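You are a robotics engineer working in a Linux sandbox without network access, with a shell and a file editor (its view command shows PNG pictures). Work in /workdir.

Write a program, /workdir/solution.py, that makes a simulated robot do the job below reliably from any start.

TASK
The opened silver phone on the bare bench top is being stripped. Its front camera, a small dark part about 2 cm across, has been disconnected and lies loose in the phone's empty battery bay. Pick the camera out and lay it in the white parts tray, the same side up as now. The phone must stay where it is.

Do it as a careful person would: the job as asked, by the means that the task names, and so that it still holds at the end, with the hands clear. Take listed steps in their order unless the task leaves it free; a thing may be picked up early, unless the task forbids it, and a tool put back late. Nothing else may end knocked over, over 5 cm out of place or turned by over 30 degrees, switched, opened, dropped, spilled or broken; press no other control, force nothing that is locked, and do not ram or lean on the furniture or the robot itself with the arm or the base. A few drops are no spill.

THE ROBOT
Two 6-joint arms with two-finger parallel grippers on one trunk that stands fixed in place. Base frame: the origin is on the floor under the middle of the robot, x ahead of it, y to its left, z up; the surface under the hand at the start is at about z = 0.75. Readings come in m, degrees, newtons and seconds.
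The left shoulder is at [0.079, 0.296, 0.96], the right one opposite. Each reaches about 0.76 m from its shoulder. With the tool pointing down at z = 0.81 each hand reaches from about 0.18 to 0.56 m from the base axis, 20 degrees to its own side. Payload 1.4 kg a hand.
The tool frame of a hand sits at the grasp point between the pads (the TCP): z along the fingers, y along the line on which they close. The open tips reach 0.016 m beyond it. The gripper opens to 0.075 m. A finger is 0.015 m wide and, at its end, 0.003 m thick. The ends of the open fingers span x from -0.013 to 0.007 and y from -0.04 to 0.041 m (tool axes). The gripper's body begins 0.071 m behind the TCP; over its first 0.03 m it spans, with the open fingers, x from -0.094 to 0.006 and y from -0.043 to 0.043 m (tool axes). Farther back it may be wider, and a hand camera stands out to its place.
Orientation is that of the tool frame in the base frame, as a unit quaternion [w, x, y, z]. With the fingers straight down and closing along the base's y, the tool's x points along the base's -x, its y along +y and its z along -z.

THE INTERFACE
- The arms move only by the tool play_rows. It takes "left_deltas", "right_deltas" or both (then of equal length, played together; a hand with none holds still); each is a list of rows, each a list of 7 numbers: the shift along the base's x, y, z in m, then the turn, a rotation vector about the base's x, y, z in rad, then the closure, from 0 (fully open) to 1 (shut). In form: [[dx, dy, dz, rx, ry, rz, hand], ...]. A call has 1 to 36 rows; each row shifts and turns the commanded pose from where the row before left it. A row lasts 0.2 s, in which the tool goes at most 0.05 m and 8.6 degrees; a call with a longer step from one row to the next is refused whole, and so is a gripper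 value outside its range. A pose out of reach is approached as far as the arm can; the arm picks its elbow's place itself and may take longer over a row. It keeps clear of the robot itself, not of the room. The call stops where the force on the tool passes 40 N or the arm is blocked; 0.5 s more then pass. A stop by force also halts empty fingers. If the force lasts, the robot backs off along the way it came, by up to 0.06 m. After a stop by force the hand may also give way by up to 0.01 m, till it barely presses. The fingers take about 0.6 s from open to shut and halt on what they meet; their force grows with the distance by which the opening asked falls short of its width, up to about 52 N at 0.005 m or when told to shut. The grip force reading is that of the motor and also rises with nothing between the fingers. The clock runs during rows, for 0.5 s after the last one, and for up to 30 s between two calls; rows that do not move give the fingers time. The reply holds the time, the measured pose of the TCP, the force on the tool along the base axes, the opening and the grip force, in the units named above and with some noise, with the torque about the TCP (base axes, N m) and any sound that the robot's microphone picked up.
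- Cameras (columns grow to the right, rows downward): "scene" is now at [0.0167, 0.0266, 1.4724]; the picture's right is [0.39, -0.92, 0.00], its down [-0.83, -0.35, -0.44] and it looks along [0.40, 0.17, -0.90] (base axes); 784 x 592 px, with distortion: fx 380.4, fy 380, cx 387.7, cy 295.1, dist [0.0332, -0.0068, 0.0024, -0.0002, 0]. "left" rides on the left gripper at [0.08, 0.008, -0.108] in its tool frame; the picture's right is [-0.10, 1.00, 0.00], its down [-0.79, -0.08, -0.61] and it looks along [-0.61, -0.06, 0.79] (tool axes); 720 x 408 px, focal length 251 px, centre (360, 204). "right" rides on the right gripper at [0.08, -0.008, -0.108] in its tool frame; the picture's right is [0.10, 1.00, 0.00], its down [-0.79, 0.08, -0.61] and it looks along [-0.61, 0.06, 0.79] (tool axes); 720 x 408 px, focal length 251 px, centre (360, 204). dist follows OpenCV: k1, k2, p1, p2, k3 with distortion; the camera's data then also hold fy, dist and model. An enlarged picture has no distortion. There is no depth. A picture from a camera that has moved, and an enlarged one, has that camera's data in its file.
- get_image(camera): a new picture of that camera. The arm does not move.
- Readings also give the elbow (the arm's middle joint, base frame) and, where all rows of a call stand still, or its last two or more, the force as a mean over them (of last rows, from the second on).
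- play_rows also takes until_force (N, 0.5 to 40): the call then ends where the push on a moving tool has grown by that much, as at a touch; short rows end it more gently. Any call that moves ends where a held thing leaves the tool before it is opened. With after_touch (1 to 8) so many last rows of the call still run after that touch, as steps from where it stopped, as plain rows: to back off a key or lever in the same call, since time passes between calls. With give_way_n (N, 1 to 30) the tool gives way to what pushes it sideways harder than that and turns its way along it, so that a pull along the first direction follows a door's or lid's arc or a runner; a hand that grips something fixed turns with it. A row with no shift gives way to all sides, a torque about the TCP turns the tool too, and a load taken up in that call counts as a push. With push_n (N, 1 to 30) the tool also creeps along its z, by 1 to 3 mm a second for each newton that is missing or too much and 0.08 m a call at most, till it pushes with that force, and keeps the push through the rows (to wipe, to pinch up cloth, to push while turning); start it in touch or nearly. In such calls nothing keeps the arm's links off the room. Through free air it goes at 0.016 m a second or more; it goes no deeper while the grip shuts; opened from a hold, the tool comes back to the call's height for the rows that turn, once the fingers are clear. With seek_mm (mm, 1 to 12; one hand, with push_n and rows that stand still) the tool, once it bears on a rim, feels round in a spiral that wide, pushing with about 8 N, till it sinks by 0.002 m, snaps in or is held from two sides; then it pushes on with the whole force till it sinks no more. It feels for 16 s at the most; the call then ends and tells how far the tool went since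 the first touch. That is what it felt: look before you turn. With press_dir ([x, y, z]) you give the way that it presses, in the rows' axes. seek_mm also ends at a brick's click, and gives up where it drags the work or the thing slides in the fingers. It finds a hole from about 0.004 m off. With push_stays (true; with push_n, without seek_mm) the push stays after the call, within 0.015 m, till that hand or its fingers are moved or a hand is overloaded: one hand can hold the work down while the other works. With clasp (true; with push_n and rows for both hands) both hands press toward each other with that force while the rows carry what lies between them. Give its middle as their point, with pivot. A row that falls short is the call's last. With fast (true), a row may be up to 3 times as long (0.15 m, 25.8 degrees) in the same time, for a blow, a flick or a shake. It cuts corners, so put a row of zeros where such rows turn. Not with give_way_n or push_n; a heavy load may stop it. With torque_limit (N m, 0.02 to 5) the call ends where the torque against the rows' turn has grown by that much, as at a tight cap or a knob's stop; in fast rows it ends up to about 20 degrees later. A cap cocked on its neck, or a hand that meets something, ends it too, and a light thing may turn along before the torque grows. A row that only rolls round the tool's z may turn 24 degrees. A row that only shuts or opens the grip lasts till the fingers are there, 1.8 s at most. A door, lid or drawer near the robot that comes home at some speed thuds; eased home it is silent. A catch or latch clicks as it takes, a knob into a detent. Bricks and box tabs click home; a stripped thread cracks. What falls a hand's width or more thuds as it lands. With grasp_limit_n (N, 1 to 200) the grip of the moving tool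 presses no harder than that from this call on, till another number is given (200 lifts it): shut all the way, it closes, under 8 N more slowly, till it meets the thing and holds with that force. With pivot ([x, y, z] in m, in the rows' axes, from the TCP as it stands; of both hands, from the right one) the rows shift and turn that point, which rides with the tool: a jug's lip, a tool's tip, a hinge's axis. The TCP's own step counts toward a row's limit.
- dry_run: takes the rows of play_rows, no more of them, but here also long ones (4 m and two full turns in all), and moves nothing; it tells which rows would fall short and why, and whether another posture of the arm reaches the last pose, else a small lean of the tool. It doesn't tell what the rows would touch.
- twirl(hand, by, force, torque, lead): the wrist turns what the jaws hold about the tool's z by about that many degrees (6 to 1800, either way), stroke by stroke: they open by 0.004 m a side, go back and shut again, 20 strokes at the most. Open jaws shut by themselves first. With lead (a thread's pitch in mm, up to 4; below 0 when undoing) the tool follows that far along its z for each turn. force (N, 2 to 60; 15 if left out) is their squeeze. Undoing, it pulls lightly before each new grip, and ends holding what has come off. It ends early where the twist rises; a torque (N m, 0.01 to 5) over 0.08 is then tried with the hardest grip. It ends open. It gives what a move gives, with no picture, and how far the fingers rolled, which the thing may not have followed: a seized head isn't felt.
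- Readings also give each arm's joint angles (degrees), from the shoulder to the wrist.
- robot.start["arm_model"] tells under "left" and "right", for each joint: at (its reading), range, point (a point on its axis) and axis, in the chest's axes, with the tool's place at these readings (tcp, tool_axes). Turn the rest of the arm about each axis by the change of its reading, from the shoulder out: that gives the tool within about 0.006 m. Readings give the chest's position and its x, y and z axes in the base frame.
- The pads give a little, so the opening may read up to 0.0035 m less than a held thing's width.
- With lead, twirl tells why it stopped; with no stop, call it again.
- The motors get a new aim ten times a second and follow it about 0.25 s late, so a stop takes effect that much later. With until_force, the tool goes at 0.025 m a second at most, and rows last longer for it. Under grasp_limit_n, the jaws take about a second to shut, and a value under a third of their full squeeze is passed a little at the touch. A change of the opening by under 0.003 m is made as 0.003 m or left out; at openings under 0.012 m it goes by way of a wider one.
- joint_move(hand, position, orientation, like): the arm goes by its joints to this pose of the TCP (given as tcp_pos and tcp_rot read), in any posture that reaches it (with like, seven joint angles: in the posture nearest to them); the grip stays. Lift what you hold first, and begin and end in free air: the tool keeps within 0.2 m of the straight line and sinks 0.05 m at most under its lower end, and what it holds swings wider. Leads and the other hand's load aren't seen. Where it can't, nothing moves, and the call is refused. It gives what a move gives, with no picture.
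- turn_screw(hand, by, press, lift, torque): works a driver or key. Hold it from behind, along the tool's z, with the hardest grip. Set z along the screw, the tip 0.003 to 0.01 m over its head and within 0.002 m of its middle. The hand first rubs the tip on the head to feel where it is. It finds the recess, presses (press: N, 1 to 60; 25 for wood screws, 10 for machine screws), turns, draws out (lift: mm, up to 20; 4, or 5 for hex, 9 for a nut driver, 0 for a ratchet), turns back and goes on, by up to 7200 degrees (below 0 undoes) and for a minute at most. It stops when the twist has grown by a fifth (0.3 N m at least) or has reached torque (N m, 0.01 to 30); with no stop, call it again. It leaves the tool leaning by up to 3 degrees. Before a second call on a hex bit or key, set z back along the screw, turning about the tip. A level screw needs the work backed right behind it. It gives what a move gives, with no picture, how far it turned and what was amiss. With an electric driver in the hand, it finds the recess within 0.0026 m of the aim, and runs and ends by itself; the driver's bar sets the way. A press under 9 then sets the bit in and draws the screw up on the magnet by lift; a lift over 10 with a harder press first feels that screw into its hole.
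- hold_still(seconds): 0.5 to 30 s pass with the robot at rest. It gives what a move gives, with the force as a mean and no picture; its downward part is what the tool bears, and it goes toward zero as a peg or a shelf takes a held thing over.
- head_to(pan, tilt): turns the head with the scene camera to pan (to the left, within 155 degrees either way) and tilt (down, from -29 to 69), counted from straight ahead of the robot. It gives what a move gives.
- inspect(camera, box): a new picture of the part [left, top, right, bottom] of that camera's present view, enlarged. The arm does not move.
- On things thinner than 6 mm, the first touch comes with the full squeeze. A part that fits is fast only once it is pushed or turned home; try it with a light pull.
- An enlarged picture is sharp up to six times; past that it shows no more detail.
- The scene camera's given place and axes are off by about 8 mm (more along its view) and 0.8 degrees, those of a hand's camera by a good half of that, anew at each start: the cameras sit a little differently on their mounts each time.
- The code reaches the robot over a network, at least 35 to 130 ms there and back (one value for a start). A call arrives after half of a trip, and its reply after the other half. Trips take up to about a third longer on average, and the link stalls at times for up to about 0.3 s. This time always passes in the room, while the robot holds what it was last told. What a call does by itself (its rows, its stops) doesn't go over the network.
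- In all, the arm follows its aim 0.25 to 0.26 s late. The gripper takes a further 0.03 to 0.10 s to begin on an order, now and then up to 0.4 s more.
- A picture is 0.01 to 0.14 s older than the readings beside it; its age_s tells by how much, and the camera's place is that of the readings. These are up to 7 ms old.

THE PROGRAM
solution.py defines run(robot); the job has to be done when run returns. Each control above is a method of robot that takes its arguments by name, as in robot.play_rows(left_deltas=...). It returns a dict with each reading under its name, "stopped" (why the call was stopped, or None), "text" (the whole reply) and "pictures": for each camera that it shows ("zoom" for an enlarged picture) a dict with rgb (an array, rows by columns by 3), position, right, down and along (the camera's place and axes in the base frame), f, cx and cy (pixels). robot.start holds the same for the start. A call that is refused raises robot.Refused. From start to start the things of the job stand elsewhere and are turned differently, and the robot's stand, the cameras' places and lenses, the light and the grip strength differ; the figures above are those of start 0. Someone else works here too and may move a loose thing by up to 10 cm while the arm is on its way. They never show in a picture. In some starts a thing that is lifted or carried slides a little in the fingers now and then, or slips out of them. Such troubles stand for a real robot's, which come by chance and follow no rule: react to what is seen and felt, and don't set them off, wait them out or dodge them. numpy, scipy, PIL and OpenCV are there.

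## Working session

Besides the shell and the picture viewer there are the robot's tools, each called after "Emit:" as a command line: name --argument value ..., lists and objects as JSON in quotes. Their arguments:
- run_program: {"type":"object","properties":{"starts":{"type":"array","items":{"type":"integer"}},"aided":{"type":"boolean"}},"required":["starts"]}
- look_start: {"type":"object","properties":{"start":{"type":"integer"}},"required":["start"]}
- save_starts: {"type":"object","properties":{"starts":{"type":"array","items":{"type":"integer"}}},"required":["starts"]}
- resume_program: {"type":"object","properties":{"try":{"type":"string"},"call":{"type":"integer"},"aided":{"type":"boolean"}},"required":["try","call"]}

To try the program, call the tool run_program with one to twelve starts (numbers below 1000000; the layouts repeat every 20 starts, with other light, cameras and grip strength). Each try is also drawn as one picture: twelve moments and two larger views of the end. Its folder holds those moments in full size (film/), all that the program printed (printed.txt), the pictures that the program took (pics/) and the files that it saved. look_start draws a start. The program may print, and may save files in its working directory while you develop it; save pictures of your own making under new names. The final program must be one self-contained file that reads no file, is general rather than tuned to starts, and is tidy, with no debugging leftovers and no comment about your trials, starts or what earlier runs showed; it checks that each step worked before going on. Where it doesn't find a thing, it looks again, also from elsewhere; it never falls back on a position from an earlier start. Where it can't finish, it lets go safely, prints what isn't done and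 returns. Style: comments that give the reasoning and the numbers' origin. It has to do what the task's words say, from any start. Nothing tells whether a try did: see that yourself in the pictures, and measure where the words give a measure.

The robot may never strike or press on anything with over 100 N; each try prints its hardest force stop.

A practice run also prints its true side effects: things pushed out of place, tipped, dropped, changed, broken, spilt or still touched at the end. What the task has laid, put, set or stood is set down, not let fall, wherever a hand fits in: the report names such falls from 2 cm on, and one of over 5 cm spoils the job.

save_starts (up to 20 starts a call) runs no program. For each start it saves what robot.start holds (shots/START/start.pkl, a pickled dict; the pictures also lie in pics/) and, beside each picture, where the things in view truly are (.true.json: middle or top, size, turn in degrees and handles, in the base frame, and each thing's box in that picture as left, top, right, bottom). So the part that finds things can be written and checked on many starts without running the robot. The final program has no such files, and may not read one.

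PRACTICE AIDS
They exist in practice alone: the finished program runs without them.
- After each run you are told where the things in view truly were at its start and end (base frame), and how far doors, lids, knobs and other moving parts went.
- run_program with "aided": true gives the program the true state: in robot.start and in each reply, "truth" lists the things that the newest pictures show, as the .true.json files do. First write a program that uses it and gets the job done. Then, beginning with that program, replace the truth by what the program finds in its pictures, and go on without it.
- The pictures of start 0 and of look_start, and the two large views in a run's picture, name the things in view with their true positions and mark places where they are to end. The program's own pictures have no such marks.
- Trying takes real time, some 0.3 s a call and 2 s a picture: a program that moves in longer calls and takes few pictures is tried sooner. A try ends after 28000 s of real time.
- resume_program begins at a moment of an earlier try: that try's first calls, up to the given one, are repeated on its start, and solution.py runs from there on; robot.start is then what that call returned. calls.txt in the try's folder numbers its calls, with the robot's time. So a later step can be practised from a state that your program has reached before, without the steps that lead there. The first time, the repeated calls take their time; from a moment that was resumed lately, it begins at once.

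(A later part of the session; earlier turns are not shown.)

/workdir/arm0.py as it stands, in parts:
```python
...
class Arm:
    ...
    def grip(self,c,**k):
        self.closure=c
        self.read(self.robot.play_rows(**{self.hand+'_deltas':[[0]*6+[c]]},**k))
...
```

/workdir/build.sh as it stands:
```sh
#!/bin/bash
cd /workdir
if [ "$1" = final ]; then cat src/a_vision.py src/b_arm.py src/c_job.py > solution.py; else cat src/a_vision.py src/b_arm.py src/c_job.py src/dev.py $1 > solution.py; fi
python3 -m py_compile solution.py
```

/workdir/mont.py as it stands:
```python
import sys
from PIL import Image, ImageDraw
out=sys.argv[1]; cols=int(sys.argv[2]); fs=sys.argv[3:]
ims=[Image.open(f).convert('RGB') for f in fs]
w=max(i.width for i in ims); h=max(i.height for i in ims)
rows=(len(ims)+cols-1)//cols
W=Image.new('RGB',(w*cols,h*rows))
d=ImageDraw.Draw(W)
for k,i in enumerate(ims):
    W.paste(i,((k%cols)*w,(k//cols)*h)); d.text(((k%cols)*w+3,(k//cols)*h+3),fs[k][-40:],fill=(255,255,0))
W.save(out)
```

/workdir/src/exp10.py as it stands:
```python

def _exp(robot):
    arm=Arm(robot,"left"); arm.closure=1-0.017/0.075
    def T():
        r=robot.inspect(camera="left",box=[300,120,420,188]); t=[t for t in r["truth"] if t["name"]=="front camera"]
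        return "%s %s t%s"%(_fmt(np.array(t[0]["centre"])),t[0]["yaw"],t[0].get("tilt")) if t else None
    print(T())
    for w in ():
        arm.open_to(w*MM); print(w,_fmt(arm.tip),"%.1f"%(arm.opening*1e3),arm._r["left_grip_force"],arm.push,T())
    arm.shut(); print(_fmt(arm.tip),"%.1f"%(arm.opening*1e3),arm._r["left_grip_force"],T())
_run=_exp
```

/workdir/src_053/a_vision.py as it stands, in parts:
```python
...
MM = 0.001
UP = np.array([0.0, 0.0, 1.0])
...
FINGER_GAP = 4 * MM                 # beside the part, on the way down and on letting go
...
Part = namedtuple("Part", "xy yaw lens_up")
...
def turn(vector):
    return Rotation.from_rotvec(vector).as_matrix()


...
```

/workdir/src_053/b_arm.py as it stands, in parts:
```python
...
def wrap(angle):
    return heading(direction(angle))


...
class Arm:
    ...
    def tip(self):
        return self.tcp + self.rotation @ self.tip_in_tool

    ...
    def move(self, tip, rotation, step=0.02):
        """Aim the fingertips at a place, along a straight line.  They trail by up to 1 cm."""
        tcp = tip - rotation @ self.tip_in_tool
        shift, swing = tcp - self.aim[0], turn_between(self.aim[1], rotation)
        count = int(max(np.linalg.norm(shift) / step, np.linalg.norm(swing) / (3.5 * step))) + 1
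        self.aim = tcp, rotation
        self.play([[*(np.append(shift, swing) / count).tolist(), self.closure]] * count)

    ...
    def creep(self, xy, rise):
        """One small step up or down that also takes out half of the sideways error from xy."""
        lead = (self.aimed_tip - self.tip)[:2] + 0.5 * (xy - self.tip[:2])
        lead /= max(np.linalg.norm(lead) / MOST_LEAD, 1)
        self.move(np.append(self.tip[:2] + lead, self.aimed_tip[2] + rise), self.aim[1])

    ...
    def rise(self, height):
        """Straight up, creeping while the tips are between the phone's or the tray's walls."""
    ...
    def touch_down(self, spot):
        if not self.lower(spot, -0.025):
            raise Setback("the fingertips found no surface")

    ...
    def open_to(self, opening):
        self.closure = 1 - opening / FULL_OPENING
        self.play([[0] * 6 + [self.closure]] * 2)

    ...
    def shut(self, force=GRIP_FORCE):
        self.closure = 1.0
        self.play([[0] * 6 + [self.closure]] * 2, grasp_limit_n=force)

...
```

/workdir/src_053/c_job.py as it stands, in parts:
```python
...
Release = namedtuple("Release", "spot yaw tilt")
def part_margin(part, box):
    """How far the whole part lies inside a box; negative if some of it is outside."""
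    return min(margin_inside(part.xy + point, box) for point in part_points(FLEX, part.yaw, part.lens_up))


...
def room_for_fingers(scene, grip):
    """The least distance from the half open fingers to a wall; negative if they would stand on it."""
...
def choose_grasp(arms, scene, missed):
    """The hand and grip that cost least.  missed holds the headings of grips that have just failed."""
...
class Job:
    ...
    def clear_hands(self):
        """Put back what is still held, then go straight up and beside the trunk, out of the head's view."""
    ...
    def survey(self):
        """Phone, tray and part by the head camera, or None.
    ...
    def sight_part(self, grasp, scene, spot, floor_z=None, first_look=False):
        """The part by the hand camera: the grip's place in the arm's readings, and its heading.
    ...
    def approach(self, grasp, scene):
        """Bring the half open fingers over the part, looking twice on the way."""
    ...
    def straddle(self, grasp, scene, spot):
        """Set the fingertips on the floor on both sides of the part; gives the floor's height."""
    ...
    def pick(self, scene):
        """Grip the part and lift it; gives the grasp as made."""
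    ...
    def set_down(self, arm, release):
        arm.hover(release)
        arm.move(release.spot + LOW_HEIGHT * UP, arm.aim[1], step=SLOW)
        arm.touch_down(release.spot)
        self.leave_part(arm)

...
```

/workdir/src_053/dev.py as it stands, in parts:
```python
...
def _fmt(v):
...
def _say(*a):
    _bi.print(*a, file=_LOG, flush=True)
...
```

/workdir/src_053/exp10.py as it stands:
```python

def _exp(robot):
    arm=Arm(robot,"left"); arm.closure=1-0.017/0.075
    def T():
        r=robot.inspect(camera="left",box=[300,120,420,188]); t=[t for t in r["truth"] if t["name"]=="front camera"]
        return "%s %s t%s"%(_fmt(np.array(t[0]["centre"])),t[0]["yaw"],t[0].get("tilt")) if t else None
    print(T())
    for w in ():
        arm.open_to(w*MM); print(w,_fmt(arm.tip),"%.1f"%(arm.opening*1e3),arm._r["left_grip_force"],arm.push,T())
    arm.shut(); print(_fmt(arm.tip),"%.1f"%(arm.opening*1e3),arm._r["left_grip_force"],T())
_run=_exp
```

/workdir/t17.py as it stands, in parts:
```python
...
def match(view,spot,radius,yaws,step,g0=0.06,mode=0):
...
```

Emit:
resume_program --try "054_start45" --call 277 --aided true

```text
start 45: the program ran to its end; ended at 259 s after 3 calls; force stops 0; side effects: parts tray is still touched; picture: runs/055_start45/film.png
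truly, at the start (base frame, m): front camera middle [0.476, 0.099, 0.753], turned -90.0 degrees; white parts tray top [0.394, -0.031, 0.753], turned 178.0 degrees; opened phone middle [0.48, 0.09, 0.753], turned -90.0 degrees; parts tray middle [0.394, -0.031, 0.757], turned 178.0 degrees; speaker module middle [0.43, 0.07, 0.753], turned -90.0 degrees; logic board middle [0.49, 0.082, 0.753], turned -90.0 degrees; rear camera middle [0.541, 0.07, 0.753], turned -90.0 degrees; tweezer arm middle [0.759, -0.136, 0.792], turned to 3.2 degrees (shut 0.0, open 3.0); fan rotor middle [0.597, 0.459, 1.156], turned to -0.2 degrees (shut 0.0, open 360.0)
truly, at the end (base frame, m): front camera middle [0.353, -0.032, 0.756], turned 119.0 degrees; white parts tray top [0.396, -0.028, 0.753], turned 178.0 degrees; opened phone middle [0.48, 0.092, 0.753], turned -90.0 degrees; parts tray middle [0.396, -0.028, 0.757], turned 178.0 degrees; speaker module middle [0.43, 0.072, 0.753], turned -90.0 degrees; logic board middle [0.49, 0.083, 0.753], turned -90.0 degrees; curved tweezers middle [0.769, -0.139, 0.787], turned -5.0 degrees; tweezer arm middle [0.759, -0.136, 0.792], turned to 3.2 degrees (shut 0.0, open 3.0); repair mat middle [0.8, 0.0, 0.786], turned -88.0 degrees; speaker module middle [0.699, 0.256, 0.8], turned -85.0 degrees; lap desk middle [0.817, 0.028, 0.766], turned -90.0 degrees
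truly, parts that move: tweezer arm turns from 0 (shut) to 3 (open) degrees: 3.2 at the start, 3.2 to 3.2 on the way, 3.2 at the end; fan rotor turns from 0 (shut) to 360 (open) degrees: -0.2 at the start, -0.2 to -0.2 on the way, -0.2 at the end; fan dial turns from 0 (shut) to 120 (open) degrees: 0 at the start, 0 to 0 on the way, 0 at the end; tilting fan head turns from 0 (shut) to 30 (open) degrees: -0 at the start, -0 to -0 on the way, -0 at the end
[391.0, -22.0, 756.0] -135.0 t0
[389.9, -40.2, 758.9] 0.0 0.1 [353.0, -32.0, 756.0] 119.0 t0
```

```bash
cd /workdir && sed -i 's/for w in ():/for w in (14.5,11.5,8.5):/' src/exp10.py && ./build.sh src/exp10.py
```

```text
(no output)
```

Emit:
resume_program --try "054_start45" --call 277 --aided true

```text
start 45: the program ran to its end; ended at 262 s after 9 calls; force stops 0; side effects: front camera is still touched; parts tray is still touched; picture: runs/056_start45/film.png
truly, at the start (base frame, m): front camera middle [0.476, 0.099, 0.753], turned -90.0 degrees; white parts tray top [0.394, -0.031, 0.753], turned 178.0 degrees; opened phone middle [0.48, 0.09, 0.753], turned -90.0 degrees; parts tray middle [0.394, -0.031, 0.757], turned 178.0 degrees; speaker module middle [0.43, 0.07, 0.753], turned -90.0 degrees; logic board middle [0.49, 0.082, 0.753], turned -90.0 degrees; rear camera middle [0.541, 0.07, 0.753], turned -90.0 degrees; tweezer arm middle [0.759, -0.136, 0.792], turned to 3.2 degrees (shut 0.0, open 3.0); fan rotor middle [0.597, 0.459, 1.156], turned to -0.2 degrees (shut 0.0, open 360.0)
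truly, at the end (base frame, m): front camera middle [0.387, -0.021, 0.757], turned -129.0 degrees; white parts tray top [0.396, -0.029, 0.753], turned 178.0 degrees; opened phone middle [0.48, 0.092, 0.753], turned -90.0 degrees; parts tray middle [0.396, -0.029, 0.757], turned 178.0 degrees; speaker module middle [0.43, 0.072, 0.753], turned -90.0 degrees; phone screw middle [0.418, 0.081, 0.753], turned -90.0 degrees; logic board middle [0.49, 0.083, 0.753], turned -90.0 degrees; rear camera middle [0.541, 0.072, 0.753], turned -90.0 degrees; curved tweezers middle [0.769, -0.139, 0.787], turned -5.0 degrees; tweezer arm middle [0.759, -0.136, 0.792], turned to 3.2 degrees (shut 0.0, open 3.0); repair mat middle [0.8, 0.0, 0.786], turned -88.0 degrees; speaker module middle [0.699, 0.256, 0.8], turned -85.0 degrees; right folding leg middle [0.818, -0.087, 0.76], turned to 0.1 degrees (shut 0.0, open 102.0); lap desk middle [0.817, 0.028, 0.766], turned -90.0 degrees; connector plate middle [0.825, 0.058, 0.786], turned -87.0 degrees
truly, parts that move: tweezer arm turns from 0 (shut) to 3 (open) degrees: 3.2 at the start, 3.2 to 3.2 on the way, 3.2 at the end; fan rotor turns from 0 (shut) to 360 (open) degrees: -0.2 at the start, -0.2 to -0.2 on the way, -0.2 at the end; right folding leg turns from 0 (shut) to 102 (open) degrees: 0.1 at the start, 0.1 to 0.1 on the way, 0.1 at the end
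[391.0, -22.0, 756.0] -135.0 t0
14.5 [389.3, -40.1, 759.2] 14.6 0.1 0.8 [388.0, -22.0, 756.0] -144.0 t0
11.5 [389.5, -40.2, 759.2] 11.5 0.0 2.7 [389.0, -21.0, 756.0] -142.0 t0
8.5 [388.8, -40.5, 759.0] 9.3 7.8 0.3 [387.0, -21.0, 757.0] -129.0 t7
[389.1, -40.0, 759.1] 9.6 8.9 [387.0, -21.0, 757.0] -129.0 t7
```

```bash
cd /workdir && ls runs/056_start45/pics | tail; python3 mont.py /tmp/m.png 2 $(ls runs/056_start45/pics/*.png | tail -5 | head -4)
```

```text
314_zoom.json
314_zoom.png
316_zoom.json
316_zoom.png
318_zoom.json
318_zoom.png
320_zoom.json
320_zoom.png
322_zoom.json
322_zoom.png
```

View /tmp/m.png

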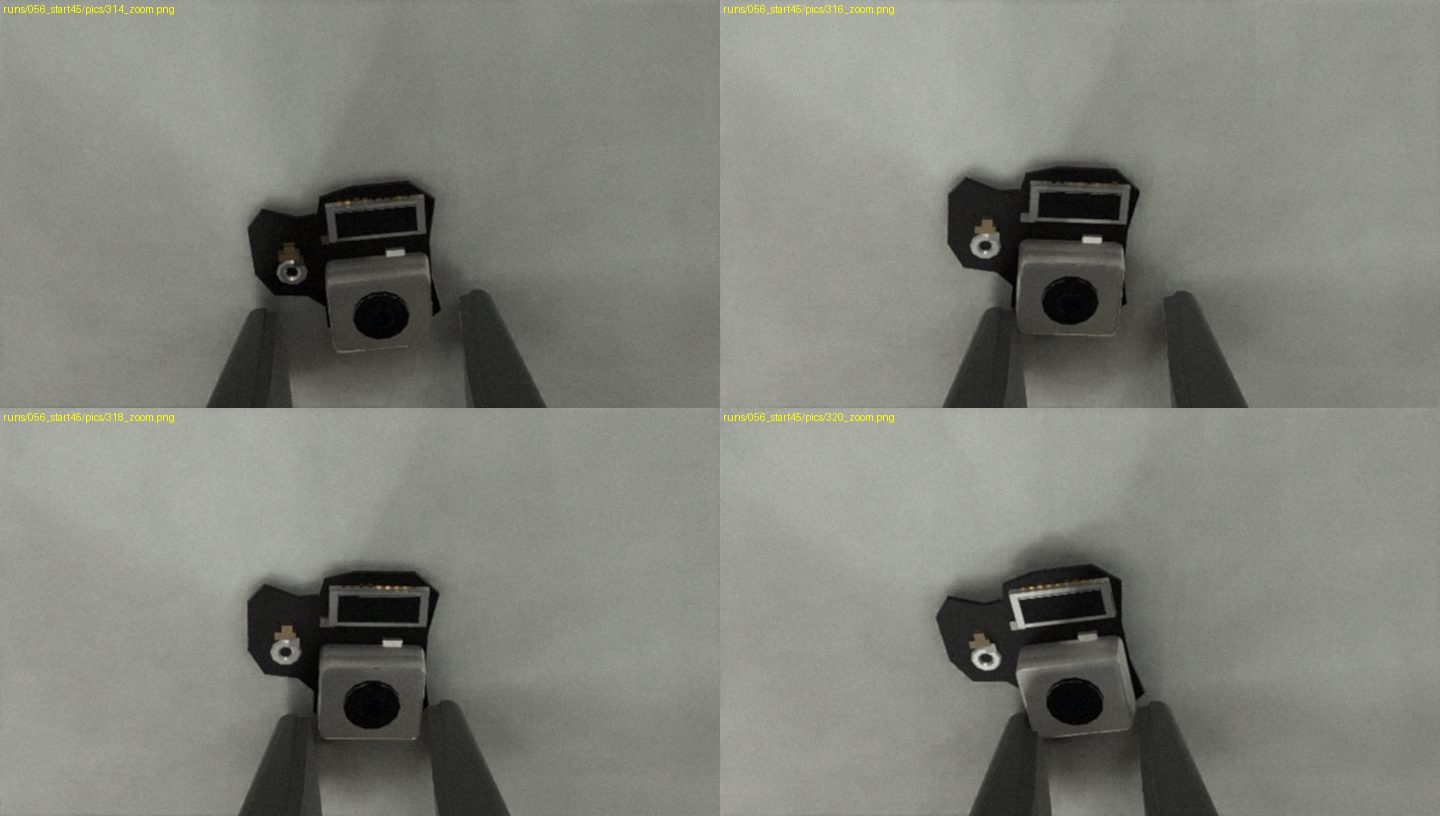

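```bash
cd /workdir && cat > src/exp12.py <<'EOF'

_att=attitude; WING_UP=0
def attitude(yaw,tilt):
    return turn(yaw*UP)@turn([-np.radians(WING_UP),0,0])@_att(0,tilt)
def _exp(robot):
    global WING_UP, GRIP_RANGE
    job=Job(robot); rng=np.random.default_rng(int(abs(robot.start["left_tcp_pos"][0]*1e4+robot.start["right_tcp_pos"][1]*1e6)))
    GRIP_RANGE=(-2*MM,2*MM)
    scene=None; out={}; home=None
    for n in range(N_GRIPS):
        key=SETS[n%len(SETS)]; WING_UP,aim,how=key
        try:
            if scene is None:
                job.clear_hands(); scene=job.survey()
                if scene is None or not scene.part.lens_up or part_margin(scene.part,scene.bay)<-1*MM: break
                grasp=choose_grasp(job.arms,scene,[]); arm=grasp.arm
                if grasp.grip.turn or (home is not None and abs(wrap(grasp.yaw))>0.3):
                    WING_UP=0; grasp=job.pick(scene)
                    job.set_down(grasp.arm,home._replace(yaw=grasp.grip.turn)); scene=None; continue
                grasp,spot=job.approach(grasp,scene)
            grasp=grasp._replace(grip=grasp.grip._replace(middle=(aim,0)))
            arm.move(spot+0.016*UP+np.append(rng.uniform(-1.5,1.5,2)*MM,0),arm.skew.T@attitude(grasp.yaw+rng.normal()*0.04,grasp.tilt))
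            z=job.straddle(grasp,scene,spot); spot=np.append(arm.tip[:2],z)
            if home is None: home=Release(spot,grasp.yaw,grasp.tilt)
            grasp=grasp._replace(grip=grasp.grip._replace(middle=(0,0)))
            s0,y0=job.sight_part(grasp,scene,spot,z); F=turn(grasp.yaw*UP); rel=(arm.tip-s0)@F; t0=arm.tip
            if how=="up":
                while arm.tip[2]<z+0.7*MM: arm.creep(t0[:2],1*MM)
            if how=="slow": arm.shut(5)
            t1=arm.tip; push=arm.push
            arm.shut(); o=arm.opening
            try: s1,y1=job.sight_part(grasp,scene,s0,z); rel1=(arm.tip-s1)@F
            except Setback: s1=None
            _say("GRIP",key,"open %.1f"%(o*1e3),"rel",_fmt(rel),"tipmove",_fmt((t1-t0)@F),"push %.1f"%push,"after",_fmt(rel1) if s1 is not None else None,"dyaw %.0f"%np.degrees(wrap(y1-y0)) if s1 is not None else "")
            out.setdefault(key,[]).append("%.0f"%(o*1e3))
            if s1 is not None and o>7*MM and (np.linalg.norm((arm.tip-home.spot)[:2]*(0.3,1))>3*MM or abs(wrap(y1))>0.3):
                WING_UP=0; arm.rise(0.02); arm.move(home.spot+0.02*UP,arm.skew.T@attitude(0,grasp.tilt)); arm.touch_down(home.spot)
                s1=np.append(arm.tip[:2],z); scene=scene._replace(part=scene.part._replace(yaw=0))
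            arm.open_to(grasp.grip.width+2*FINGER_GAP)
            if s1 is None or o<7*MM: scene=None; continue
            arm.rise(0.016)
            spot,y=job.sight_part(grasp,scene,s1,z)
            part=Part((spot-arm.offset)[:2],y,True); scene=scene._replace(part=part)
            if room_for_fingers(scene,grasp.grip)<1*MM: scene=None; continue
            grasp=grasp._replace(yaw=y)
        except Setback as e:
            _say("SETBACK",e); out.setdefault(key,[]).append("S"); scene=None
    print("; ".join("%s %s"%(k," ".join(v)) for k,v in out.items()))
N_GRIPS=30; SETS=[(-5,1.3,""),(5,1.3,""),(-5,-1.7,""),(-5,1.3,"slow"),(-5,1.3,"up")]
_run=_exp
EOF
./build.sh src/exp12.py
```

```text
(no output)
```

Emit:
run_program --starts '[45,27,21]' --aided true

```text
start 45: the program ran to its end; ended at 839 s after 1036 calls; force stops 1, the hardest at 40 N; side effects: none; picture: runs/057_start45/film.png
truly, at the start (base frame, m): front camera middle [0.476, 0.099, 0.753], turned -90.0 degrees; white parts tray top [0.394, -0.031, 0.753], turned 178.0 degrees; opened phone middle [0.48, 0.09, 0.753], turned -90.0 degrees; parts tray middle [0.394, -0.031, 0.757], turned 178.0 degrees; speaker module middle [0.43, 0.07, 0.753], turned -90.0 degrees; logic board middle [0.49, 0.082, 0.753], turned -90.0 degrees; rear camera middle [0.541, 0.07, 0.753], turned -90.0 degrees; tweezer arm middle [0.759, -0.136, 0.792], turned to 3.2 degrees (shut 0.0, open 3.0); fan rotor middle [0.597, 0.459, 1.156], turned to -0.2 degrees (shut 0.0, open 360.0)
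truly, at the end (base frame, m): front camera middle [0.441, 0.098, 0.756], turned -164.0 degrees; white parts tray top [0.394, -0.031, 0.753], turned 178.0 degrees; opened phone middle [0.494, 0.094, 0.753], turned -84.0 degrees; phone screw middle [0.433, 0.077, 0.753], turned -84.0 degrees; speaker module middle [0.446, 0.069, 0.753], turned -84.0 degrees; phone screw middle [0.464, 0.078, 0.753], turned -84.0 degrees; parts tray middle [0.394, -0.031, 0.757], turned 178.0 degrees; phone screw middle [0.459, 0.062, 0.753], turned -84.0 degrees; fan dial middle [0.566, 0.531, 0.951], turned to 0.0 degrees (shut 0.0, open 120.0); logic board middle [0.505, 0.087, 0.753], turned -84.0 degrees; phone screw middle [0.527, 0.069, 0.753], turned -84.0 degrees; phone screw middle [0.546, 0.088, 0.753], turned -84.0 degrees; rear camera middle [0.557, 0.08, 0.753], turned -84.0 degrees; fan rotor middle [0.597, 0.459, 1.156], turned to -0.2 degrees (shut 0.0, open 360.0); table fan middle [0.601, 0.524, 0.935], turned -90.0 degrees; tilting fan head middle [0.597, 0.489, 1.157], turned to -0.0 degrees (shut 0.0, open 30.0)
truly, parts that move: tweezer arm turns from 0 (shut) to 3 (open) degrees: 3.2 at the start, 3.2 to 3.2 on the way, 3.2 at the end; fan rotor turns from 0 (shut) to 360 (open) degrees: -0.2 at the start, -0.2 to -0.2 on the way, -0.2 at the end; fan dial turns from 0 (shut) to 120 (open) degrees: 0 at the start, 0 to 0 on the way, 0 at the end; tilting fan head turns from 0 (shut) to 30 (open) degrees: -0 at the start, -0 to -0 on the way, -0 at the end
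(-5, 1.3, '') 10 9 9; (5, 1.3, '') 9 10 10 9; (-5, -1.7, '') 0 9 9 10 S; (-5, 1.3, 'slow') 9 9 10 9; (-5, 1.3, 'up') 9 0 S 0

start 27: the program ran to its end; ended at 571 s after 700 calls; force stops 0; side effects: none; picture: runs/057_start27/film.png
truly, at the start (base frame, m): front camera middle [0.476, 0.149, 0.753], turned -90.0 degrees; white parts tray top [0.45, -0.088, 0.753], turned 84.0 degrees; opened phone middle [0.48, 0.14, 0.753], turned -90.0 degrees; parts tray middle [0.45, -0.088, 0.757], turned 84.0 degrees; speaker module middle [0.43, 0.12, 0.753], turned -90.0 degrees; logic board middle [0.489, 0.132, 0.753], turned -90.0 degrees; fan dial middle [0.566, 0.581, 0.951], turned to 0.0 degrees (shut 0.0, open 120.0); fan rotor middle [0.597, 0.51, 1.156], turned to -0.2 degrees (shut 0.0, open 360.0); tilting fan head middle [0.597, 0.539, 1.157], turned to -0.0 degrees (shut 0.0, open 30.0); table fan middle [0.601, 0.574, 0.935], turned -90.0 degrees
truly, at the end (base frame, m): front camera middle [0.457, 0.138, 0.756], turned -93.0 degrees; white parts tray top [0.45, -0.088, 0.753], turned 84.0 degrees; opened phone middle [0.479, 0.146, 0.753], turned -89.0 degrees; phone screw middle [0.417, 0.134, 0.753], turned -89.0 degrees; speaker module middle [0.429, 0.125, 0.753], turned -89.0 degrees; phone screw middle [0.448, 0.132, 0.753], turned -89.0 degrees; phone screw middle [0.441, 0.117, 0.753], turned -89.0 degrees; logic board middle [0.489, 0.138, 0.753], turned -89.0 degrees; phone screw middle [0.51, 0.118, 0.753], turned -89.0 degrees; parts tray middle [0.45, -0.088, 0.757], turned 84.0 degrees; phone screw middle [0.53, 0.135, 0.753], turned -89.0 degrees; rear camera middle [0.54, 0.127, 0.753], turned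 -89.0 degrees; fan dial middle [0.566, 0.581, 0.951], turned to 0.0 degrees (shut 0.0, open 120.0); table fan middle [0.601, 0.574, 0.935], turned -90.0 degrees; fan rotor middle [0.597, 0.51, 1.156], turned to -0.2 degrees (shut 0.0, open 360.0); speaker module middle [0.699, 0.306, 0.8], turned -85.0 degrees
truly, parts that move: fan dial turns from 0 (shut) to 120 (open) degrees: 0 at the start, 0 to 0 on the way, 0 at the end; fan rotor turns from 0 (shut) to 360 (open) degrees: -0.2 at the start, -0.2 to -0.2 on the way, -0.2 at the end; tilting fan head turns from 0 (shut) to 30 (open) degrees: -0 at the start, -0 to -0 on the way, -0 at the end; tweezer arm turns from 0 (shut) to 3 (open) degrees: 3.2 at the start, 3.2 to 3.2 on the way, 3.2 at the end
(-5, 1.3, '') 10 10 10; (5, 1.3, '') 10 10; (-5, -1.7, '') 10 10; (-5, 1.3, 'slow') 10 10; (-5, 1.3, 'up') 0 9

start 21: the program ran to its end; ended at 1531 s after 1968 calls; force stops 0; side effects: none; picture: runs/057_start21/film.png
truly, at the start (base frame, m): front camera middle [0.426, 0.099, 0.753], turned -90.0 degrees; white parts tray top [0.337, -0.108, 0.753], turned -27.0 degrees; opened phone middle [0.43, 0.09, 0.753], turned -90.0 degrees; parts tray middle [0.337, -0.108, 0.757], turned -27.0 degrees; speaker module middle [0.38, 0.07, 0.753], turned -90.0 degrees; logic board middle [0.439, 0.082, 0.753], turned -90.0 degrees; rear camera middle [0.491, 0.07, 0.753], turned -90.0 degrees; fan rotor middle [0.547, 0.46, 1.156], turned to -0.2 degrees (shut 0.0, open 360.0); tweezer arm middle [0.709, -0.136, 0.792], turned to 3.2 degrees (shut 0.0, open 3.0)
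truly, at the end (base frame, m): front camera middle [0.424, 0.099, 0.753], turned -94.0 degrees; white parts tray top [0.337, -0.108, 0.753], turned -27.0 degrees; opened phone middle [0.434, 0.094, 0.753], turned -90.0 degrees; logic board middle [0.443, 0.086, 0.753], turned -90.0 degrees; phone screw middle [0.402, 0.081, 0.753], turned -90.0 degrees; phone screw middle [0.464, 0.066, 0.753], turned -90.0 degrees; phone screw middle [0.395, 0.065, 0.753], turned -90.0 degrees; speaker module middle [0.383, 0.074, 0.753], turned -90.0 degrees; rear camera middle [0.495, 0.074, 0.753], turned -90.0 degrees; parts tray middle [0.337, -0.108, 0.757], turned -27.0 degrees; opened phone middle [0.697, 0.28, 0.8], turned -85.0 degrees; logic board middle [0.707, 0.273, 0.799], turned -85.0 degrees; mobile phone middle [0.71, 0.274, 0.786], turned -88.0 degrees; opened phone middle [0.709, 0.278, 0.793], turned -81.0 degrees; repair mat middle [0.75, 0.0, 0.786], turned -88.0 degrees; lap desk middle [0.767, 0.028, 0.766], turned -90.0 degrees
truly, parts that move: fan rotor turns from 0 (shut) to 360 (open) degrees: -0.2 at the start, -0.2 to -0.2 on the way, -0.2 at the end; tweezer arm turns from 0 (shut) to 3 (open) degrees: 3.2 at the start, 3.2 to 3.2 on the way, 3.2 at the end; tilting fan head turns from 0 (shut) to 30 (open) degrees: -0 at the start, -0 to -0 on the way, -0 at the end
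(-5, 1.3, '') 10 10 10 10 10 9; (5, 1.3, '') 10 10 10 10 10 10; (-5, -1.7, '') 10 10 10 S 10 10; (-5, 1.3, 'slow') 10 10 10 10 10 10; (-5, 1.3, 'up') 10 10 10 10 10 10
```

```bash
cd /workdir && for s in 45 27 21; do echo start $s; grep -E "^(GRIP|SETBACK|STOPPED)" runs/057_start$s/dev.txt | sort | cut -c1-140 | sed 's/tipmove \[0.0, 0.0, 0.0\]//'; done
```

```text
start 45
GRIP (-5, -1.7, '') open 0.0 rel [-0.5, -0.5, -0.4]  push 1.0 after None 
GRIP (-5, -1.7, '') open 9.4 rel [-1.2, -0.1, 0.7]  push 1.8 after [-2.5, 0.4, 1.5] dyaw 0
GRIP (-5, -1.7, '') open 9.4 rel [-1.4, 0.2, 0.8]  push 3.3 after [-0.4, 0.9, 1.1] dyaw 6
GRIP (-5, -1.7, '') open 9.6 rel [-0.3, 0.5, 0.0]  push 2.2 after [1.8, 0.6, -0.2] dyaw 4
GRIP (-5, 1.3, '') open 9.1 rel [2.7, 0.1, 0.0]  push 2.5 after [5.4, 1.0, 0.1] dyaw 4
GRIP (-5, 1.3, '') open 9.4 rel [2.6, 0.9, 0.0]  push 4.1 after [5.7, 0.5, 0.3] dyaw -8
GRIP (-5, 1.3, '') open 9.6 rel [2.5, 0.5, 0.0]  push 2.1 after [2.5, 0.9, 0.3] dyaw 0
GRIP (-5, 1.3, 'slow') open 9.3 rel [2.5, -0.6, 0.0] tipmove [1.9, -1.1, -0.2] push 0.7 after [3.9, 0.8, -0.2] dyaw -4
GRIP (-5, 1.3, 'slow') open 9.4 rel [2.2, -0.8, 0.0] tipmove [1.1, -0.7, 0.1] push 4.6 after [2.0, 0.3, 0.1] dyaw -4
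GRIP (-5, 1.3, 'slow') open 9.4 rel [2.8, -0.9, 0.0] tipmove [-0.8, -0.4, -0.7] push 1.2 after [3.4, 0.3, -0.7] dyaw -4
GRIP (-5, 1.3, 'slow') open 9.6 rel [2.6, -0.4, 0.0] tipmove [-0.0, -0.5, -0.0] push 1.9 after [3.0, 0.8, -0.1] dyaw 0
GRIP (-5, 1.3, 'up') open 0.0 rel [2.1, -0.5, 0.4] tipmove [-0.8, -0.0, 0.3] push -1.3 after None 
GRIP (-5, 1.3, 'up') open 0.0 rel [2.4, -0.8, 0.6] tipmove [-0.1, 0.2, 0.1] push -0.9 after [2.4, -1.2, 1.1] dyaw 2
GRIP (-5, 1.3, 'up') open 9.4 rel [2.4, -0.5, 0.6] tipmove [0.0, 0.2, 0.1] push 0.3 after [2.2, 0.6, 0.6] dyaw 0
GRIP (5, 1.3, '') open 10.2 rel [0.3, 0.5, 0.0]  push 2.7 after [0.1, 1.1, -0.3] dyaw 0
GRIP (5, 1.3, '') open 9.4 rel [1.9, 0.5, 0.3]  push 1.7 after [2.7, 0.4, 0.3] dyaw 0
GRIP (5, 1.3, '') open 9.4 rel [2.5, -0.5, 0.9]  push 2.2 after [3.0, 0.7, 1.0] dyaw 2
GRIP (5, 1.3, '') open 9.6 rel [1.8, 0.7, 0.4]  push -0.3 after [2.4, 0.9, -0.0] dyaw 2
SETBACK the left arm: stopped in row 1 (left hand): the force on the tool passed its limit at 40 N (the readings are from after the stop); t
SETBACK the left arm: stopped in row 1 (left hand): the held thing left the tool; the commanded pose is now the measured one
STOPPED stopped in row 1 (left hand): the force on the tool passed its limit at 40 N (the readings are from after the stop); the commanded p
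STOPPED stopped in row 1 (left hand): the held thing left the tool; the commanded pose is now the measured one
start 27
GRIP (-5, -1.7, '') open 9.5 rel [-0.3, -0.2, 0.0]  push 1.4 after [-1.2, 0.5, 0.5] dyaw -4
GRIP (-5, -1.7, '') open 9.5 rel [-0.6, 0.7, 0.0]  push 2.5 after [-0.4, 0.1, -0.0] dyaw -2
GRIP (-5, 1.3, '') open 9.5 rel [1.4, -0.0, 0.0]  push 0.4 after [2.5, 0.3, -0.3] dyaw 0
GRIP (-5, 1.3, '') open 9.5 rel [2.0, 0.5, 0.0]  push 1.9 after [5.2, 0.3, 0.2] dyaw -6
GRIP (-5, 1.3, '') open 9.5 rel [3.0, -2.2, 0.0]  push 4.0 after [4.9, 0.8, -0.2] dyaw 4
GRIP (-5, 1.3, 'slow') open 9.7 rel [-0.4, 0.3, 0.0] tipmove [0.1, -0.9, -0.0] push 0.0 after [-0.9, 0.2, -0.0] dyaw 4
GRIP (-5, 1.3, 'slow') open 9.7 rel [1.3, 0.3, 0.0] tipmove [-0.0, 0.1, 0.0] push 2.5 after [1.4, -0.0, 0.1] dyaw 0
GRIP (-5, 1.3, 'up') open 0.0 rel [2.1, -0.5, 0.0] tipmove [-3.4, 1.4, 2.2] push 0.3 after [3.9, -7.1, 4.2] dyaw 4
GRIP (-5, 1.3, 'up') open 9.2 rel [1.5, -1.4, 0.0] tipmove [-2.6, 1.0, 1.1] push 1.4 after [-1.2, 0.2, 1.0] dyaw -6
GRIP (5, 1.3, '') open 9.5 rel [2.3, 0.5, 0.0]  push 1.8 after [2.2, -0.2, 1.2] dyaw 0
GRIP (5, 1.3, '') open 9.5 rel [3.0, -0.5, 0.0]  push 2.8 after [4.2, -0.4, -0.0] dyaw -4
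start 21
GRIP (-5, -1.7, '') open 9.5 rel [-0.0, -0.5, 0.4]  push 1.7 after [0.0, 0.1, 0.4] dyaw 0
GRIP (-5, -1.7, '') open 9.5 rel [-0.5, 0.3, 0.4]  push 1.1 after [-0.8, 0.1, 0.3] dyaw 0
GRIP (-5, -1.7, '') open 9.5 rel [-0.7, -0.2, 0.8]  push 1.4 after [0.0, -0.4, 0.8] dyaw 2
GRIP (-5, -1.7, '') open 9.5 rel [-1.9, -0.6, 0.3]  push 1.3 after [-1.7, 0.2, 0.5] dyaw -2
GRIP (-5, -1.7, '') open 9.5 rel [0.1, 0.7, 0.0]  push 3.5 after [-0.5, 0.2, 0.4] dyaw 0
GRIP (-5, 1.3, '') open 9.1 rel [2.3, -0.4, 0.0]  push 0.9 after [2.9, 0.3, 0.1] dyaw 0
GRIP (-5, 1.3, '') open 9.5 rel [1.7, -0.0, 0.7]  push -0.3 after [2.9, 0.1, 0.6] dyaw 4
GRIP (-5, 1.3, '') open 9.5 rel [1.9, -0.5, 0.5]  push 1.5 after [2.1, -0.3, 0.2] dyaw -2
GRIP (-5, 1.3, '') open 9.5 rel [2.4, 1.1, 0.0]  push 2.8 after [3.2, 0.2, 0.0] dyaw 4
GRIP (-5, 1.3, '') open 9.5 rel [2.5, -0.3, 0.0]  push 2.4 after [3.3, -0.3, 0.0] dyaw -2
GRIP (-5, 1.3, '') open 9.5 rel [3.1, -0.2, 0.3]  push 1.7 after [5.1, 0.5, 0.1] dyaw 4
GRIP (-5, 1.3, 'slow') open 9.5 rel [2.4, -0.3, 0.5] tipmove [0.0, -0.4, -0.4] push 1.0 after [3.2, 0.3, -0.2] dyaw 6
GRIP (-5, 1.3, 'slow') open 9.9 rel [1.6, 0.2, 0.3] tipmove [-0.3, -0.1, -0.0] push 1.0 after [3.3, 0.1, 0.5] dyaw 0
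GRIP (-5, 1.3, 'slow') open 9.9 rel [1.7, -0.1, 0.0] tipmove [2.4, -1.2, -0.3] push 0.7 after [3.6, -0.2, -0.5] dyaw 2
GRIP (-5, 1.3, 'slow') open 9.9 rel [2.0, 0.0, 0.0] tipmove [1.0, -0.8, -0.8] push 1.6 after [2.3, -0.1, -0.8] dyaw 0
GRIP (-5, 1.3, 'slow') open 9.9 rel [2.5, 0.7, 0.0] tipmove [3.3, -1.1, -0.5] push 1.1 after [5.5, 0.0, -0.6] dyaw -2
GRIP (-5, 1.3, 'slow') open 9.9 rel [3.0, 0.3, 0.0] tipmove [1.2, -0.7, -0.2] push 1.2 after [3.4, 0.2, -0.3] dyaw 0
GRIP (-5, 1.3, 'up') open 9.5 rel [2.0, 0.9, 0.0] tipmove [1.2, -0.6, 1.0] push 1.4 after [5.6, -0.1, 0.3] dyaw -2
GRIP (-5, 1.3, 'up') open 9.5 rel [2.4, 0.1, 0.0] tipmove [1.1, -1.1, 1.1] push 1.1 after [3.2, 0.2, 0.7] dyaw 2
GRIP (-5, 1.3, 'up') open 9.5 rel [2.7, -0.8, 0.7]  push 0.7 after [3.5, 0.6, 0.5] dyaw 8
GRIP (-5, 1.3, 'up') open 9.5 rel [2.8, -0.6, 0.0] tipmove [-0.3, -0.1, 0.9] push -0.1 after [2.8, 0.0, 0.9] dyaw -2
GRIP (-5, 1.3, 'up') open 9.5 rel [3.0, -1.0, 0.8]  push 0.5 after [3.3, -0.0, 0.4] dyaw -4
GRIP (-5, 1.3, 'up') open 9.9 rel [2.5, -1.3, 0.0] tipmove [-0.3, 0.1, 0.7] push 0.4 after [1.2, 0.5, 1.2] dyaw 6
GRIP (5, 1.3, '') open 9.5 rel [1.5, -0.3, 1.0]  push 1.1 after [2.5, 0.3, 1.9] dyaw 4
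GRIP (5, 1.3, '') open 9.5 rel [2.0, 0.3, 0.4]  push 2.2 after [2.7, -0.2, -0.3] dyaw 0
GRIP (5, 1.3, '') open 9.5 rel [2.4, -0.0, 0.2]  push 0.2 after [2.9, -0.3, 0.2] dyaw -2
GRIP (5, 1.3, '') open 9.5 rel [2.4, 0.6, 0.9]  push -0.5 after [1.5, -0.2, -0.1] dyaw 0
GRIP (5, 1.3, '') open 9.5 rel [2.4, 0.8, 0.7]  push 1.4 after [2.5, -0.1, 0.8] dyaw -2
GRIP (5, 1.3, '') open 9.5 rel [2.7, 0.1, 0.0]  push 2.4 after [3.1, -0.3, 0.0] dyaw -2
SETBACK the fingers did not come down beside the part
```

```bash
cd /workdir && sed -i 's/^N_GRIPS=.*/N_GRIPS=36; SETS=[(0,0,""),(4,0,""),(4,-1,"")]/; s/GRIP_RANGE=(-2\*MM,2\*MM)/GRIP_RANGE=(-1.5*MM,4*MM)/' src/exp12.py && ./build.sh src/exp12.py && cat > t30.py <<'EOF'
import sys,re,glob,numpy as np,collections
D=collections.defaultdict(list)
for pat in sys.argv[1:]:
  for f in glob.glob("runs/%s*/dev.txt"%pat):
    for l in open(f):
        m=re.match(r"GRIP (\(.*?\)) open (\S+) rel (\[.*?\]) tipmove (\[.*?\]) push (\S+) after (None|\[.*?\])(?: dyaw (\S+))?",l)
        if m: D[m[1]].append((float(m[2]),eval(m[3]),eval(m[6]),float(m[7] or 0),f.split('/')[1]))
for k,v in sorted(D.items()):
    ok=[x for x in v if x[0]>7 and x[2]]
    kick=np.array([x[2][0]-x[1][0] for x in ok]); aft=np.array([x[2][0] for x in ok])
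    print(k,"n",len(v),"fail",[(x[4][-2:],x[0],x[1],x[2]) for x in v if not(x[0]>7 and x[2])],"| rel %.1f after %.1f max %.1f kick mean %.2f n>1.5: %d, dyaw rms %.1f"%(np.mean([x[1][0] for x in ok]),aft.mean(),aft.max(),kick.mean(),(kick>1.5).sum(),np.sqrt(np.mean([x[3]**2 for x in ok]))))
EOF
```

```text
(no output)
```

Emit:
run_program --starts '[45,27,56,33]' --aided true

```text
start 45: the program ran to its end; ended at 379 s after 451 calls; force stops 0; side effects: front camera tipped; picture: runs/058_start45/film.png
truly, at the start (base frame, m): front camera middle [0.476, 0.099, 0.753], turned -90.0 degrees; white parts tray top [0.394, -0.031, 0.753], turned 178.0 degrees; opened phone middle [0.48, 0.09, 0.753], turned -90.0 degrees; parts tray middle [0.394, -0.031, 0.757], turned 178.0 degrees; speaker module middle [0.43, 0.07, 0.753], turned -90.0 degrees; logic board middle [0.49, 0.082, 0.753], turned -90.0 degrees; rear camera middle [0.541, 0.07, 0.753], turned -90.0 degrees; tweezer arm middle [0.759, -0.136, 0.792], turned to 3.2 degrees (shut 0.0, open 3.0); fan rotor middle [0.597, 0.459, 1.156], turned to -0.2 degrees (shut 0.0, open 360.0)
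truly, at the end (base frame, m): front camera middle [0.47, 0.108, 0.753], turned 133.0 degrees; white parts tray top [0.394, -0.031, 0.753], turned 178.0 degrees; opened phone middle [0.48, 0.086, 0.753], turned -89.0 degrees; phone screw middle [0.418, 0.075, 0.753], turned -89.0 degrees; speaker module middle [0.43, 0.066, 0.753], turned -89.0 degrees; phone screw middle [0.449, 0.073, 0.753], turned -89.0 degrees; phone screw middle [0.442, 0.057, 0.753], turned -89.0 degrees; parts tray middle [0.394, -0.031, 0.757], turned 178.0 degrees; fan dial middle [0.566, 0.531, 0.951], turned to 0.0 degrees (shut 0.0, open 120.0); logic board middle [0.49, 0.078, 0.753], turned -89.0 degrees; phone screw middle [0.511, 0.059, 0.753], turned -89.0 degrees; phone screw middle [0.531, 0.076, 0.753], turned -89.0 degrees; rear camera middle [0.541, 0.067, 0.753], turned -89.0 degrees; fan rotor middle [0.597, 0.459, 1.156], turned to -0.2 degrees (shut 0.0, open 360.0); table fan middle [0.601, 0.524, 0.935], turned -90.0 degrees; tilting fan head middle [0.597, 0.489, 1.157], turned to -0.0 degrees (shut 0.0, open 30.0)
truly, parts that move: tweezer arm turns from 0 (shut) to 3 (open) degrees: 3.2 at the start, 3.2 to 3.2 on the way, 3.2 at the end; fan rotor turns from 0 (shut) to 360 (open) degrees: -0.2 at the start, -0.2 to -0.2 on the way, -0.2 at the end; fan dial turns from 0 (shut) to 120 (open) degrees: 0 at the start, 0 to 0 on the way, 0 at the end; tilting fan head turns from 0 (shut) to 30 (open) degrees: -0 at the start, -0 to -0 on the way, -0 at the end
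(0, 0, '') 10 10 9; (4, 0, '') 9 9; (4, -1, '') 10 9 S

start 27: the program ran to its end; ended at 148 s after 161 calls; force stops 0; side effects: none; picture: runs/058_start27/film.png
truly, at the start (base frame, m): front camera middle [0.476, 0.149, 0.753], turned -90.0 degrees; white parts tray top [0.45, -0.088, 0.753], turned 84.0 degrees; opened phone middle [0.48, 0.14, 0.753], turned -90.0 degrees; parts tray middle [0.45, -0.088, 0.757], turned 84.0 degrees; speaker module middle [0.43, 0.12, 0.753], turned -90.0 degrees; logic board middle [0.489, 0.132, 0.753], turned -90.0 degrees; fan dial middle [0.566, 0.581, 0.951], turned to 0.0 degrees (shut 0.0, open 120.0); fan rotor middle [0.597, 0.51, 1.156], turned to -0.2 degrees (shut 0.0, open 360.0); tilting fan head middle [0.597, 0.539, 1.157], turned to -0.0 degrees (shut 0.0, open 30.0); table fan middle [0.601, 0.574, 0.935], turned -90.0 degrees
truly, at the end (base frame, m): front camera middle [0.456, 0.138, 0.756], turned -94.0 degrees; white parts tray top [0.45, -0.088, 0.753], turned 84.0 degrees; opened phone middle [0.478, 0.144, 0.753], turned -90.0 degrees; phone screw middle [0.416, 0.133, 0.753], turned -90.0 degrees; speaker module middle [0.428, 0.124, 0.753], turned -90.0 degrees; phone screw middle [0.447, 0.131, 0.753], turned -90.0 degrees; phone screw middle [0.44, 0.115, 0.753], turned -90.0 degrees; logic board middle [0.488, 0.135, 0.753], turned -90.0 degrees; phone screw middle [0.509, 0.116, 0.753], turned -90.0 degrees; parts tray middle [0.45, -0.088, 0.757], turned 84.0 degrees; phone screw middle [0.529, 0.132, 0.753], turned -90.0 degrees; rear camera middle [0.539, 0.124, 0.753], turned -90.0 degrees; table fan middle [0.601, 0.574, 0.935], turned -90.0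 degrees; speaker module middle [0.699, 0.306, 0.8], turned -85.0 degrees; fan rotor middle [0.597, 0.51, 1.156], turned to -0.2 degrees (shut 0.0, open 360.0)
truly, parts that move: fan dial turns from 0 (shut) to 120 (open) degrees: 0 at the start, 0 to 0 on the way, 0 at the end; fan rotor turns from 0 (shut) to 360 (open) degrees: -0.2 at the start, -0.2 to -0.2 on the way, -0.2 at the end; tilting fan head turns from 0 (shut) to 30 (open) degrees: -0 at the start, -0 to -0 on the way, -0 at the end; tweezer arm turns from 0 (shut) to 3 (open) degrees: 3.2 at the start, 3.2 to 3.2 on the way, 3.2 at the end
(0, 0, '') 10; (4, 0, '') 0

start 56: the program ran to its end; ended at 2235 s after 2340 calls; force stops 0; side effects: none; picture: runs/058_start56/film.png
truly, at the start (base frame, m): front camera middle [0.426, 0.149, 0.753], turned -90.0 degrees; white parts tray top [0.376, -0.139, 0.753], turned -89.0 degrees; opened phone middle [0.43, 0.14, 0.753], turned -90.0 degrees; parts tray middle [0.376, -0.139, 0.757], turned -89.0 degrees; fan dial middle [0.516, 0.581, 0.951], turned to 0.0 degrees (shut 0.0, open 120.0); fan rotor middle [0.547, 0.509, 1.156], turned to -0.2 degrees (shut 0.0, open 360.0); tilting fan head middle [0.547, 0.539, 1.157], turned to -0.0 degrees (shut 0.0, open 30.0); tweezer arm middle [0.709, -0.086, 0.792], turned to 3.2 degrees (shut 0.0, open 3.0); curved tweezers middle [0.719, -0.089, 0.787], turned -5.0 degrees; speaker module middle [0.38, 0.12, 0.753], turned -90.0 degrees; logic board middle [0.44, 0.132, 0.753], turned -90.0 degrees; rear camera middle [0.491, 0.12, 0.753], turned -90.0 degrees; table fan middle [0.551, 0.574, 0.935], turned -90.0 degrees; cross screwdriver swivel middle [0.829, -0.168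, 0.822], turned to -1.6 degrees (shut 0.0, open 360.0)
truly, at the end (base frame, m): front camera middle [0.422, 0.15, 0.753], turned -93.0 degrees; white parts tray top [0.376, -0.139, 0.753], turned -89.0 degrees; opened phone middle [0.422, 0.138, 0.753], turned -99.0 degrees; logic board middle [0.43, 0.128, 0.753], turned -99.0 degrees; phone screw middle [0.448, 0.106, 0.753], turned -99.0 degrees; phone screw middle [0.389, 0.13, 0.753], turned -99.0 degrees; phone screw middle [0.47, 0.119, 0.753], turned -99.0 degrees; rear camera middle [0.479, 0.109, 0.753], turned -99.0 degrees; phone screw middle [0.38, 0.116, 0.753], turned -99.0 degrees; speaker module middle [0.369, 0.126, 0.753], turned -99.0 degrees; speaker module middle [0.649, 0.306, 0.8], turned -85.0 degrees; parts tray middle [0.376, -0.139, 0.757], turned -89.0 degrees; opened phone middle [0.697, 0.33, 0.8], turned -85.0 degrees; logic board middle [0.707, 0.322, 0.799], turned -85.0 degrees; mobile phone middle [0.71, 0.324, 0.786], turned -88.0 degrees; opened phone middle [0.709, 0.327, 0.793], turned -82.0 degrees
truly, parts that move: fan dial turns from 0 (shut) to 120 (open) degrees: 0 at the start, 0 to 0 on the way, 0 at the end; fan rotor turns from 0 (shut) to 360 (open) degrees: -0.2 at the start, -0.2 to -0.2 on the way, -0.2 at the end; tilting fan head turns from 0 (shut) to 30 (open) degrees: -0 at the start, -0 to -0 on the way, -0 at the end; tweezer arm turns from 0 (shut) to 3 (open) degrees: 3.2 at the start, 3.2 to 3.2 on the way, 3.2 at the end; cross screwdriver swivel turns from 0 (shut) to 360 (open) degrees: -1.6 at the start, -1.6 to -1.6 on the way, -1.6 at the end
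(0, 0, '') 10 10; (4, 0, '') 10 10 9; (4, -1, '') 10 0 S 10

start 33: the program ran to its end; ended at 2101 s after 2274 calls; force stops 0; side effects: none; picture: runs/058_start33/film.png
truly, at the start (base frame, m): front camera middle [0.426, 0.099, 0.753], turned -90.0 degrees; white parts tray top [0.444, -0.036, 0.753], turned -110.0 degrees; opened phone middle [0.43, 0.09, 0.753], turned -90.0 degrees; parts tray middle [0.444, -0.036, 0.757], turned -110.0 degrees; speaker module middle [0.38, 0.07, 0.753], turned -90.0 degrees; logic board middle [0.439, 0.082, 0.753], turned -90.0 degrees; speaker module middle [0.649, 0.256, 0.8], turned -85.0 degrees; fan rotor middle [0.547, 0.46, 1.156], turned to -0.2 degrees (shut 0.0, open 360.0); opened phone middle [0.697, 0.28, 0.8], turned -85.0 degrees; logic board middle [0.707, 0.273, 0.799], turned -85.0 degrees; opened phone middle [0.709, 0.278, 0.793], turned -81.0 degrees; tilting fan head middle [0.547, 0.489, 1.157], turned to -0.0 degrees (shut 0.0, open 30.0); mobile phone middle [0.71, 0.274, 0.786], turned -88.0 degrees; table fan middle [0.551, 0.524, 0.935], turned -90.0 degrees
truly, at the end (base frame, m): front camera middle [0.426, 0.098, 0.753], turned -91.0 degrees; white parts tray top [0.444, -0.036, 0.753], turned -110.0 degrees; opened phone middle [0.435, 0.087, 0.753], turned -89.0 degrees; logic board middle [0.445, 0.078, 0.753], turned -89.0 degrees; phone screw middle [0.404, 0.073, 0.753], turned -89.0 degrees; phone screw middle [0.397, 0.058, 0.753], turned -89.0 degrees; phone screw middle [0.466, 0.059, 0.753], turned -89.0 degrees; speaker module middle [0.385, 0.067, 0.753], turned -89.0 degrees; rear camera middle [0.496, 0.067, 0.753], turned -89.0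 degrees; parts tray middle [0.444, -0.036, 0.757], turned -110.0 degrees; speaker module middle [0.649, 0.256, 0.8], turned -85.0 degrees; opened phone middle [0.697, 0.28, 0.8], turned -85.0 degrees; logic board middle [0.707, 0.273, 0.799], turned -85.0 degrees; mobile phone middle [0.71, 0.274, 0.786], turned -88.0 degrees; opened phone middle [0.709, 0.278, 0.793], turned -81.0 degrees; logic board middle [0.72, 0.271, 0.792], turned -81.0 degrees
truly, parts that move: fan rotor turns from 0 (shut) to 360 (open) degrees: -0.2 at the start, -0.2 to -0.2 on the way, -0.2 at the end; tilting fan head turns from 0 (shut) to 30 (open) degrees: -0 at the start, -0 to -0 on the way, -0 at the end; tweezer arm turns from 0 (shut) to 3 (open) degrees: 3.2 at the start, 3.2 to 3.2 on the way, 3.2 at the end
(0, 0, '') 10 10 10 9 10; (4, 0, '') 10 10 10 10 10; (4, -1, '') 10 0 0 10 10 10 10
```

```bash
cd /workdir && python3 t30.py 058
```

```text
(0, 0, '') n 11 fail [] | rel 1.8 after 2.1 max 4.1 kick mean 0.29 n>1.5: 0, dyaw rms 3.0
(4, -1, '') n 12 fail [('56', 0.0, [1.3, 0.1, 0.9], [0.7, 1.8, -0.5]), ('33', 0.0, [1.0, -0.2, 0.7], [2.3, 4.8, 0.4]), ('33', 0.0, [2.7, 1.3, 0.0], [4.8, 4.3, -0.7])] | rel 1.1 after 1.5 max 5.4 kick mean 0.42 n>1.5: 1, dyaw rms 2.3
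(4, 0, '') n 11 fail [('27', 0.0, [1.3, 0.0, 0.0], None)] | rel 1.3 after 2.4 max 5.8 kick mean 1.03 n>1.5: 3, dyaw rms 4.0
```

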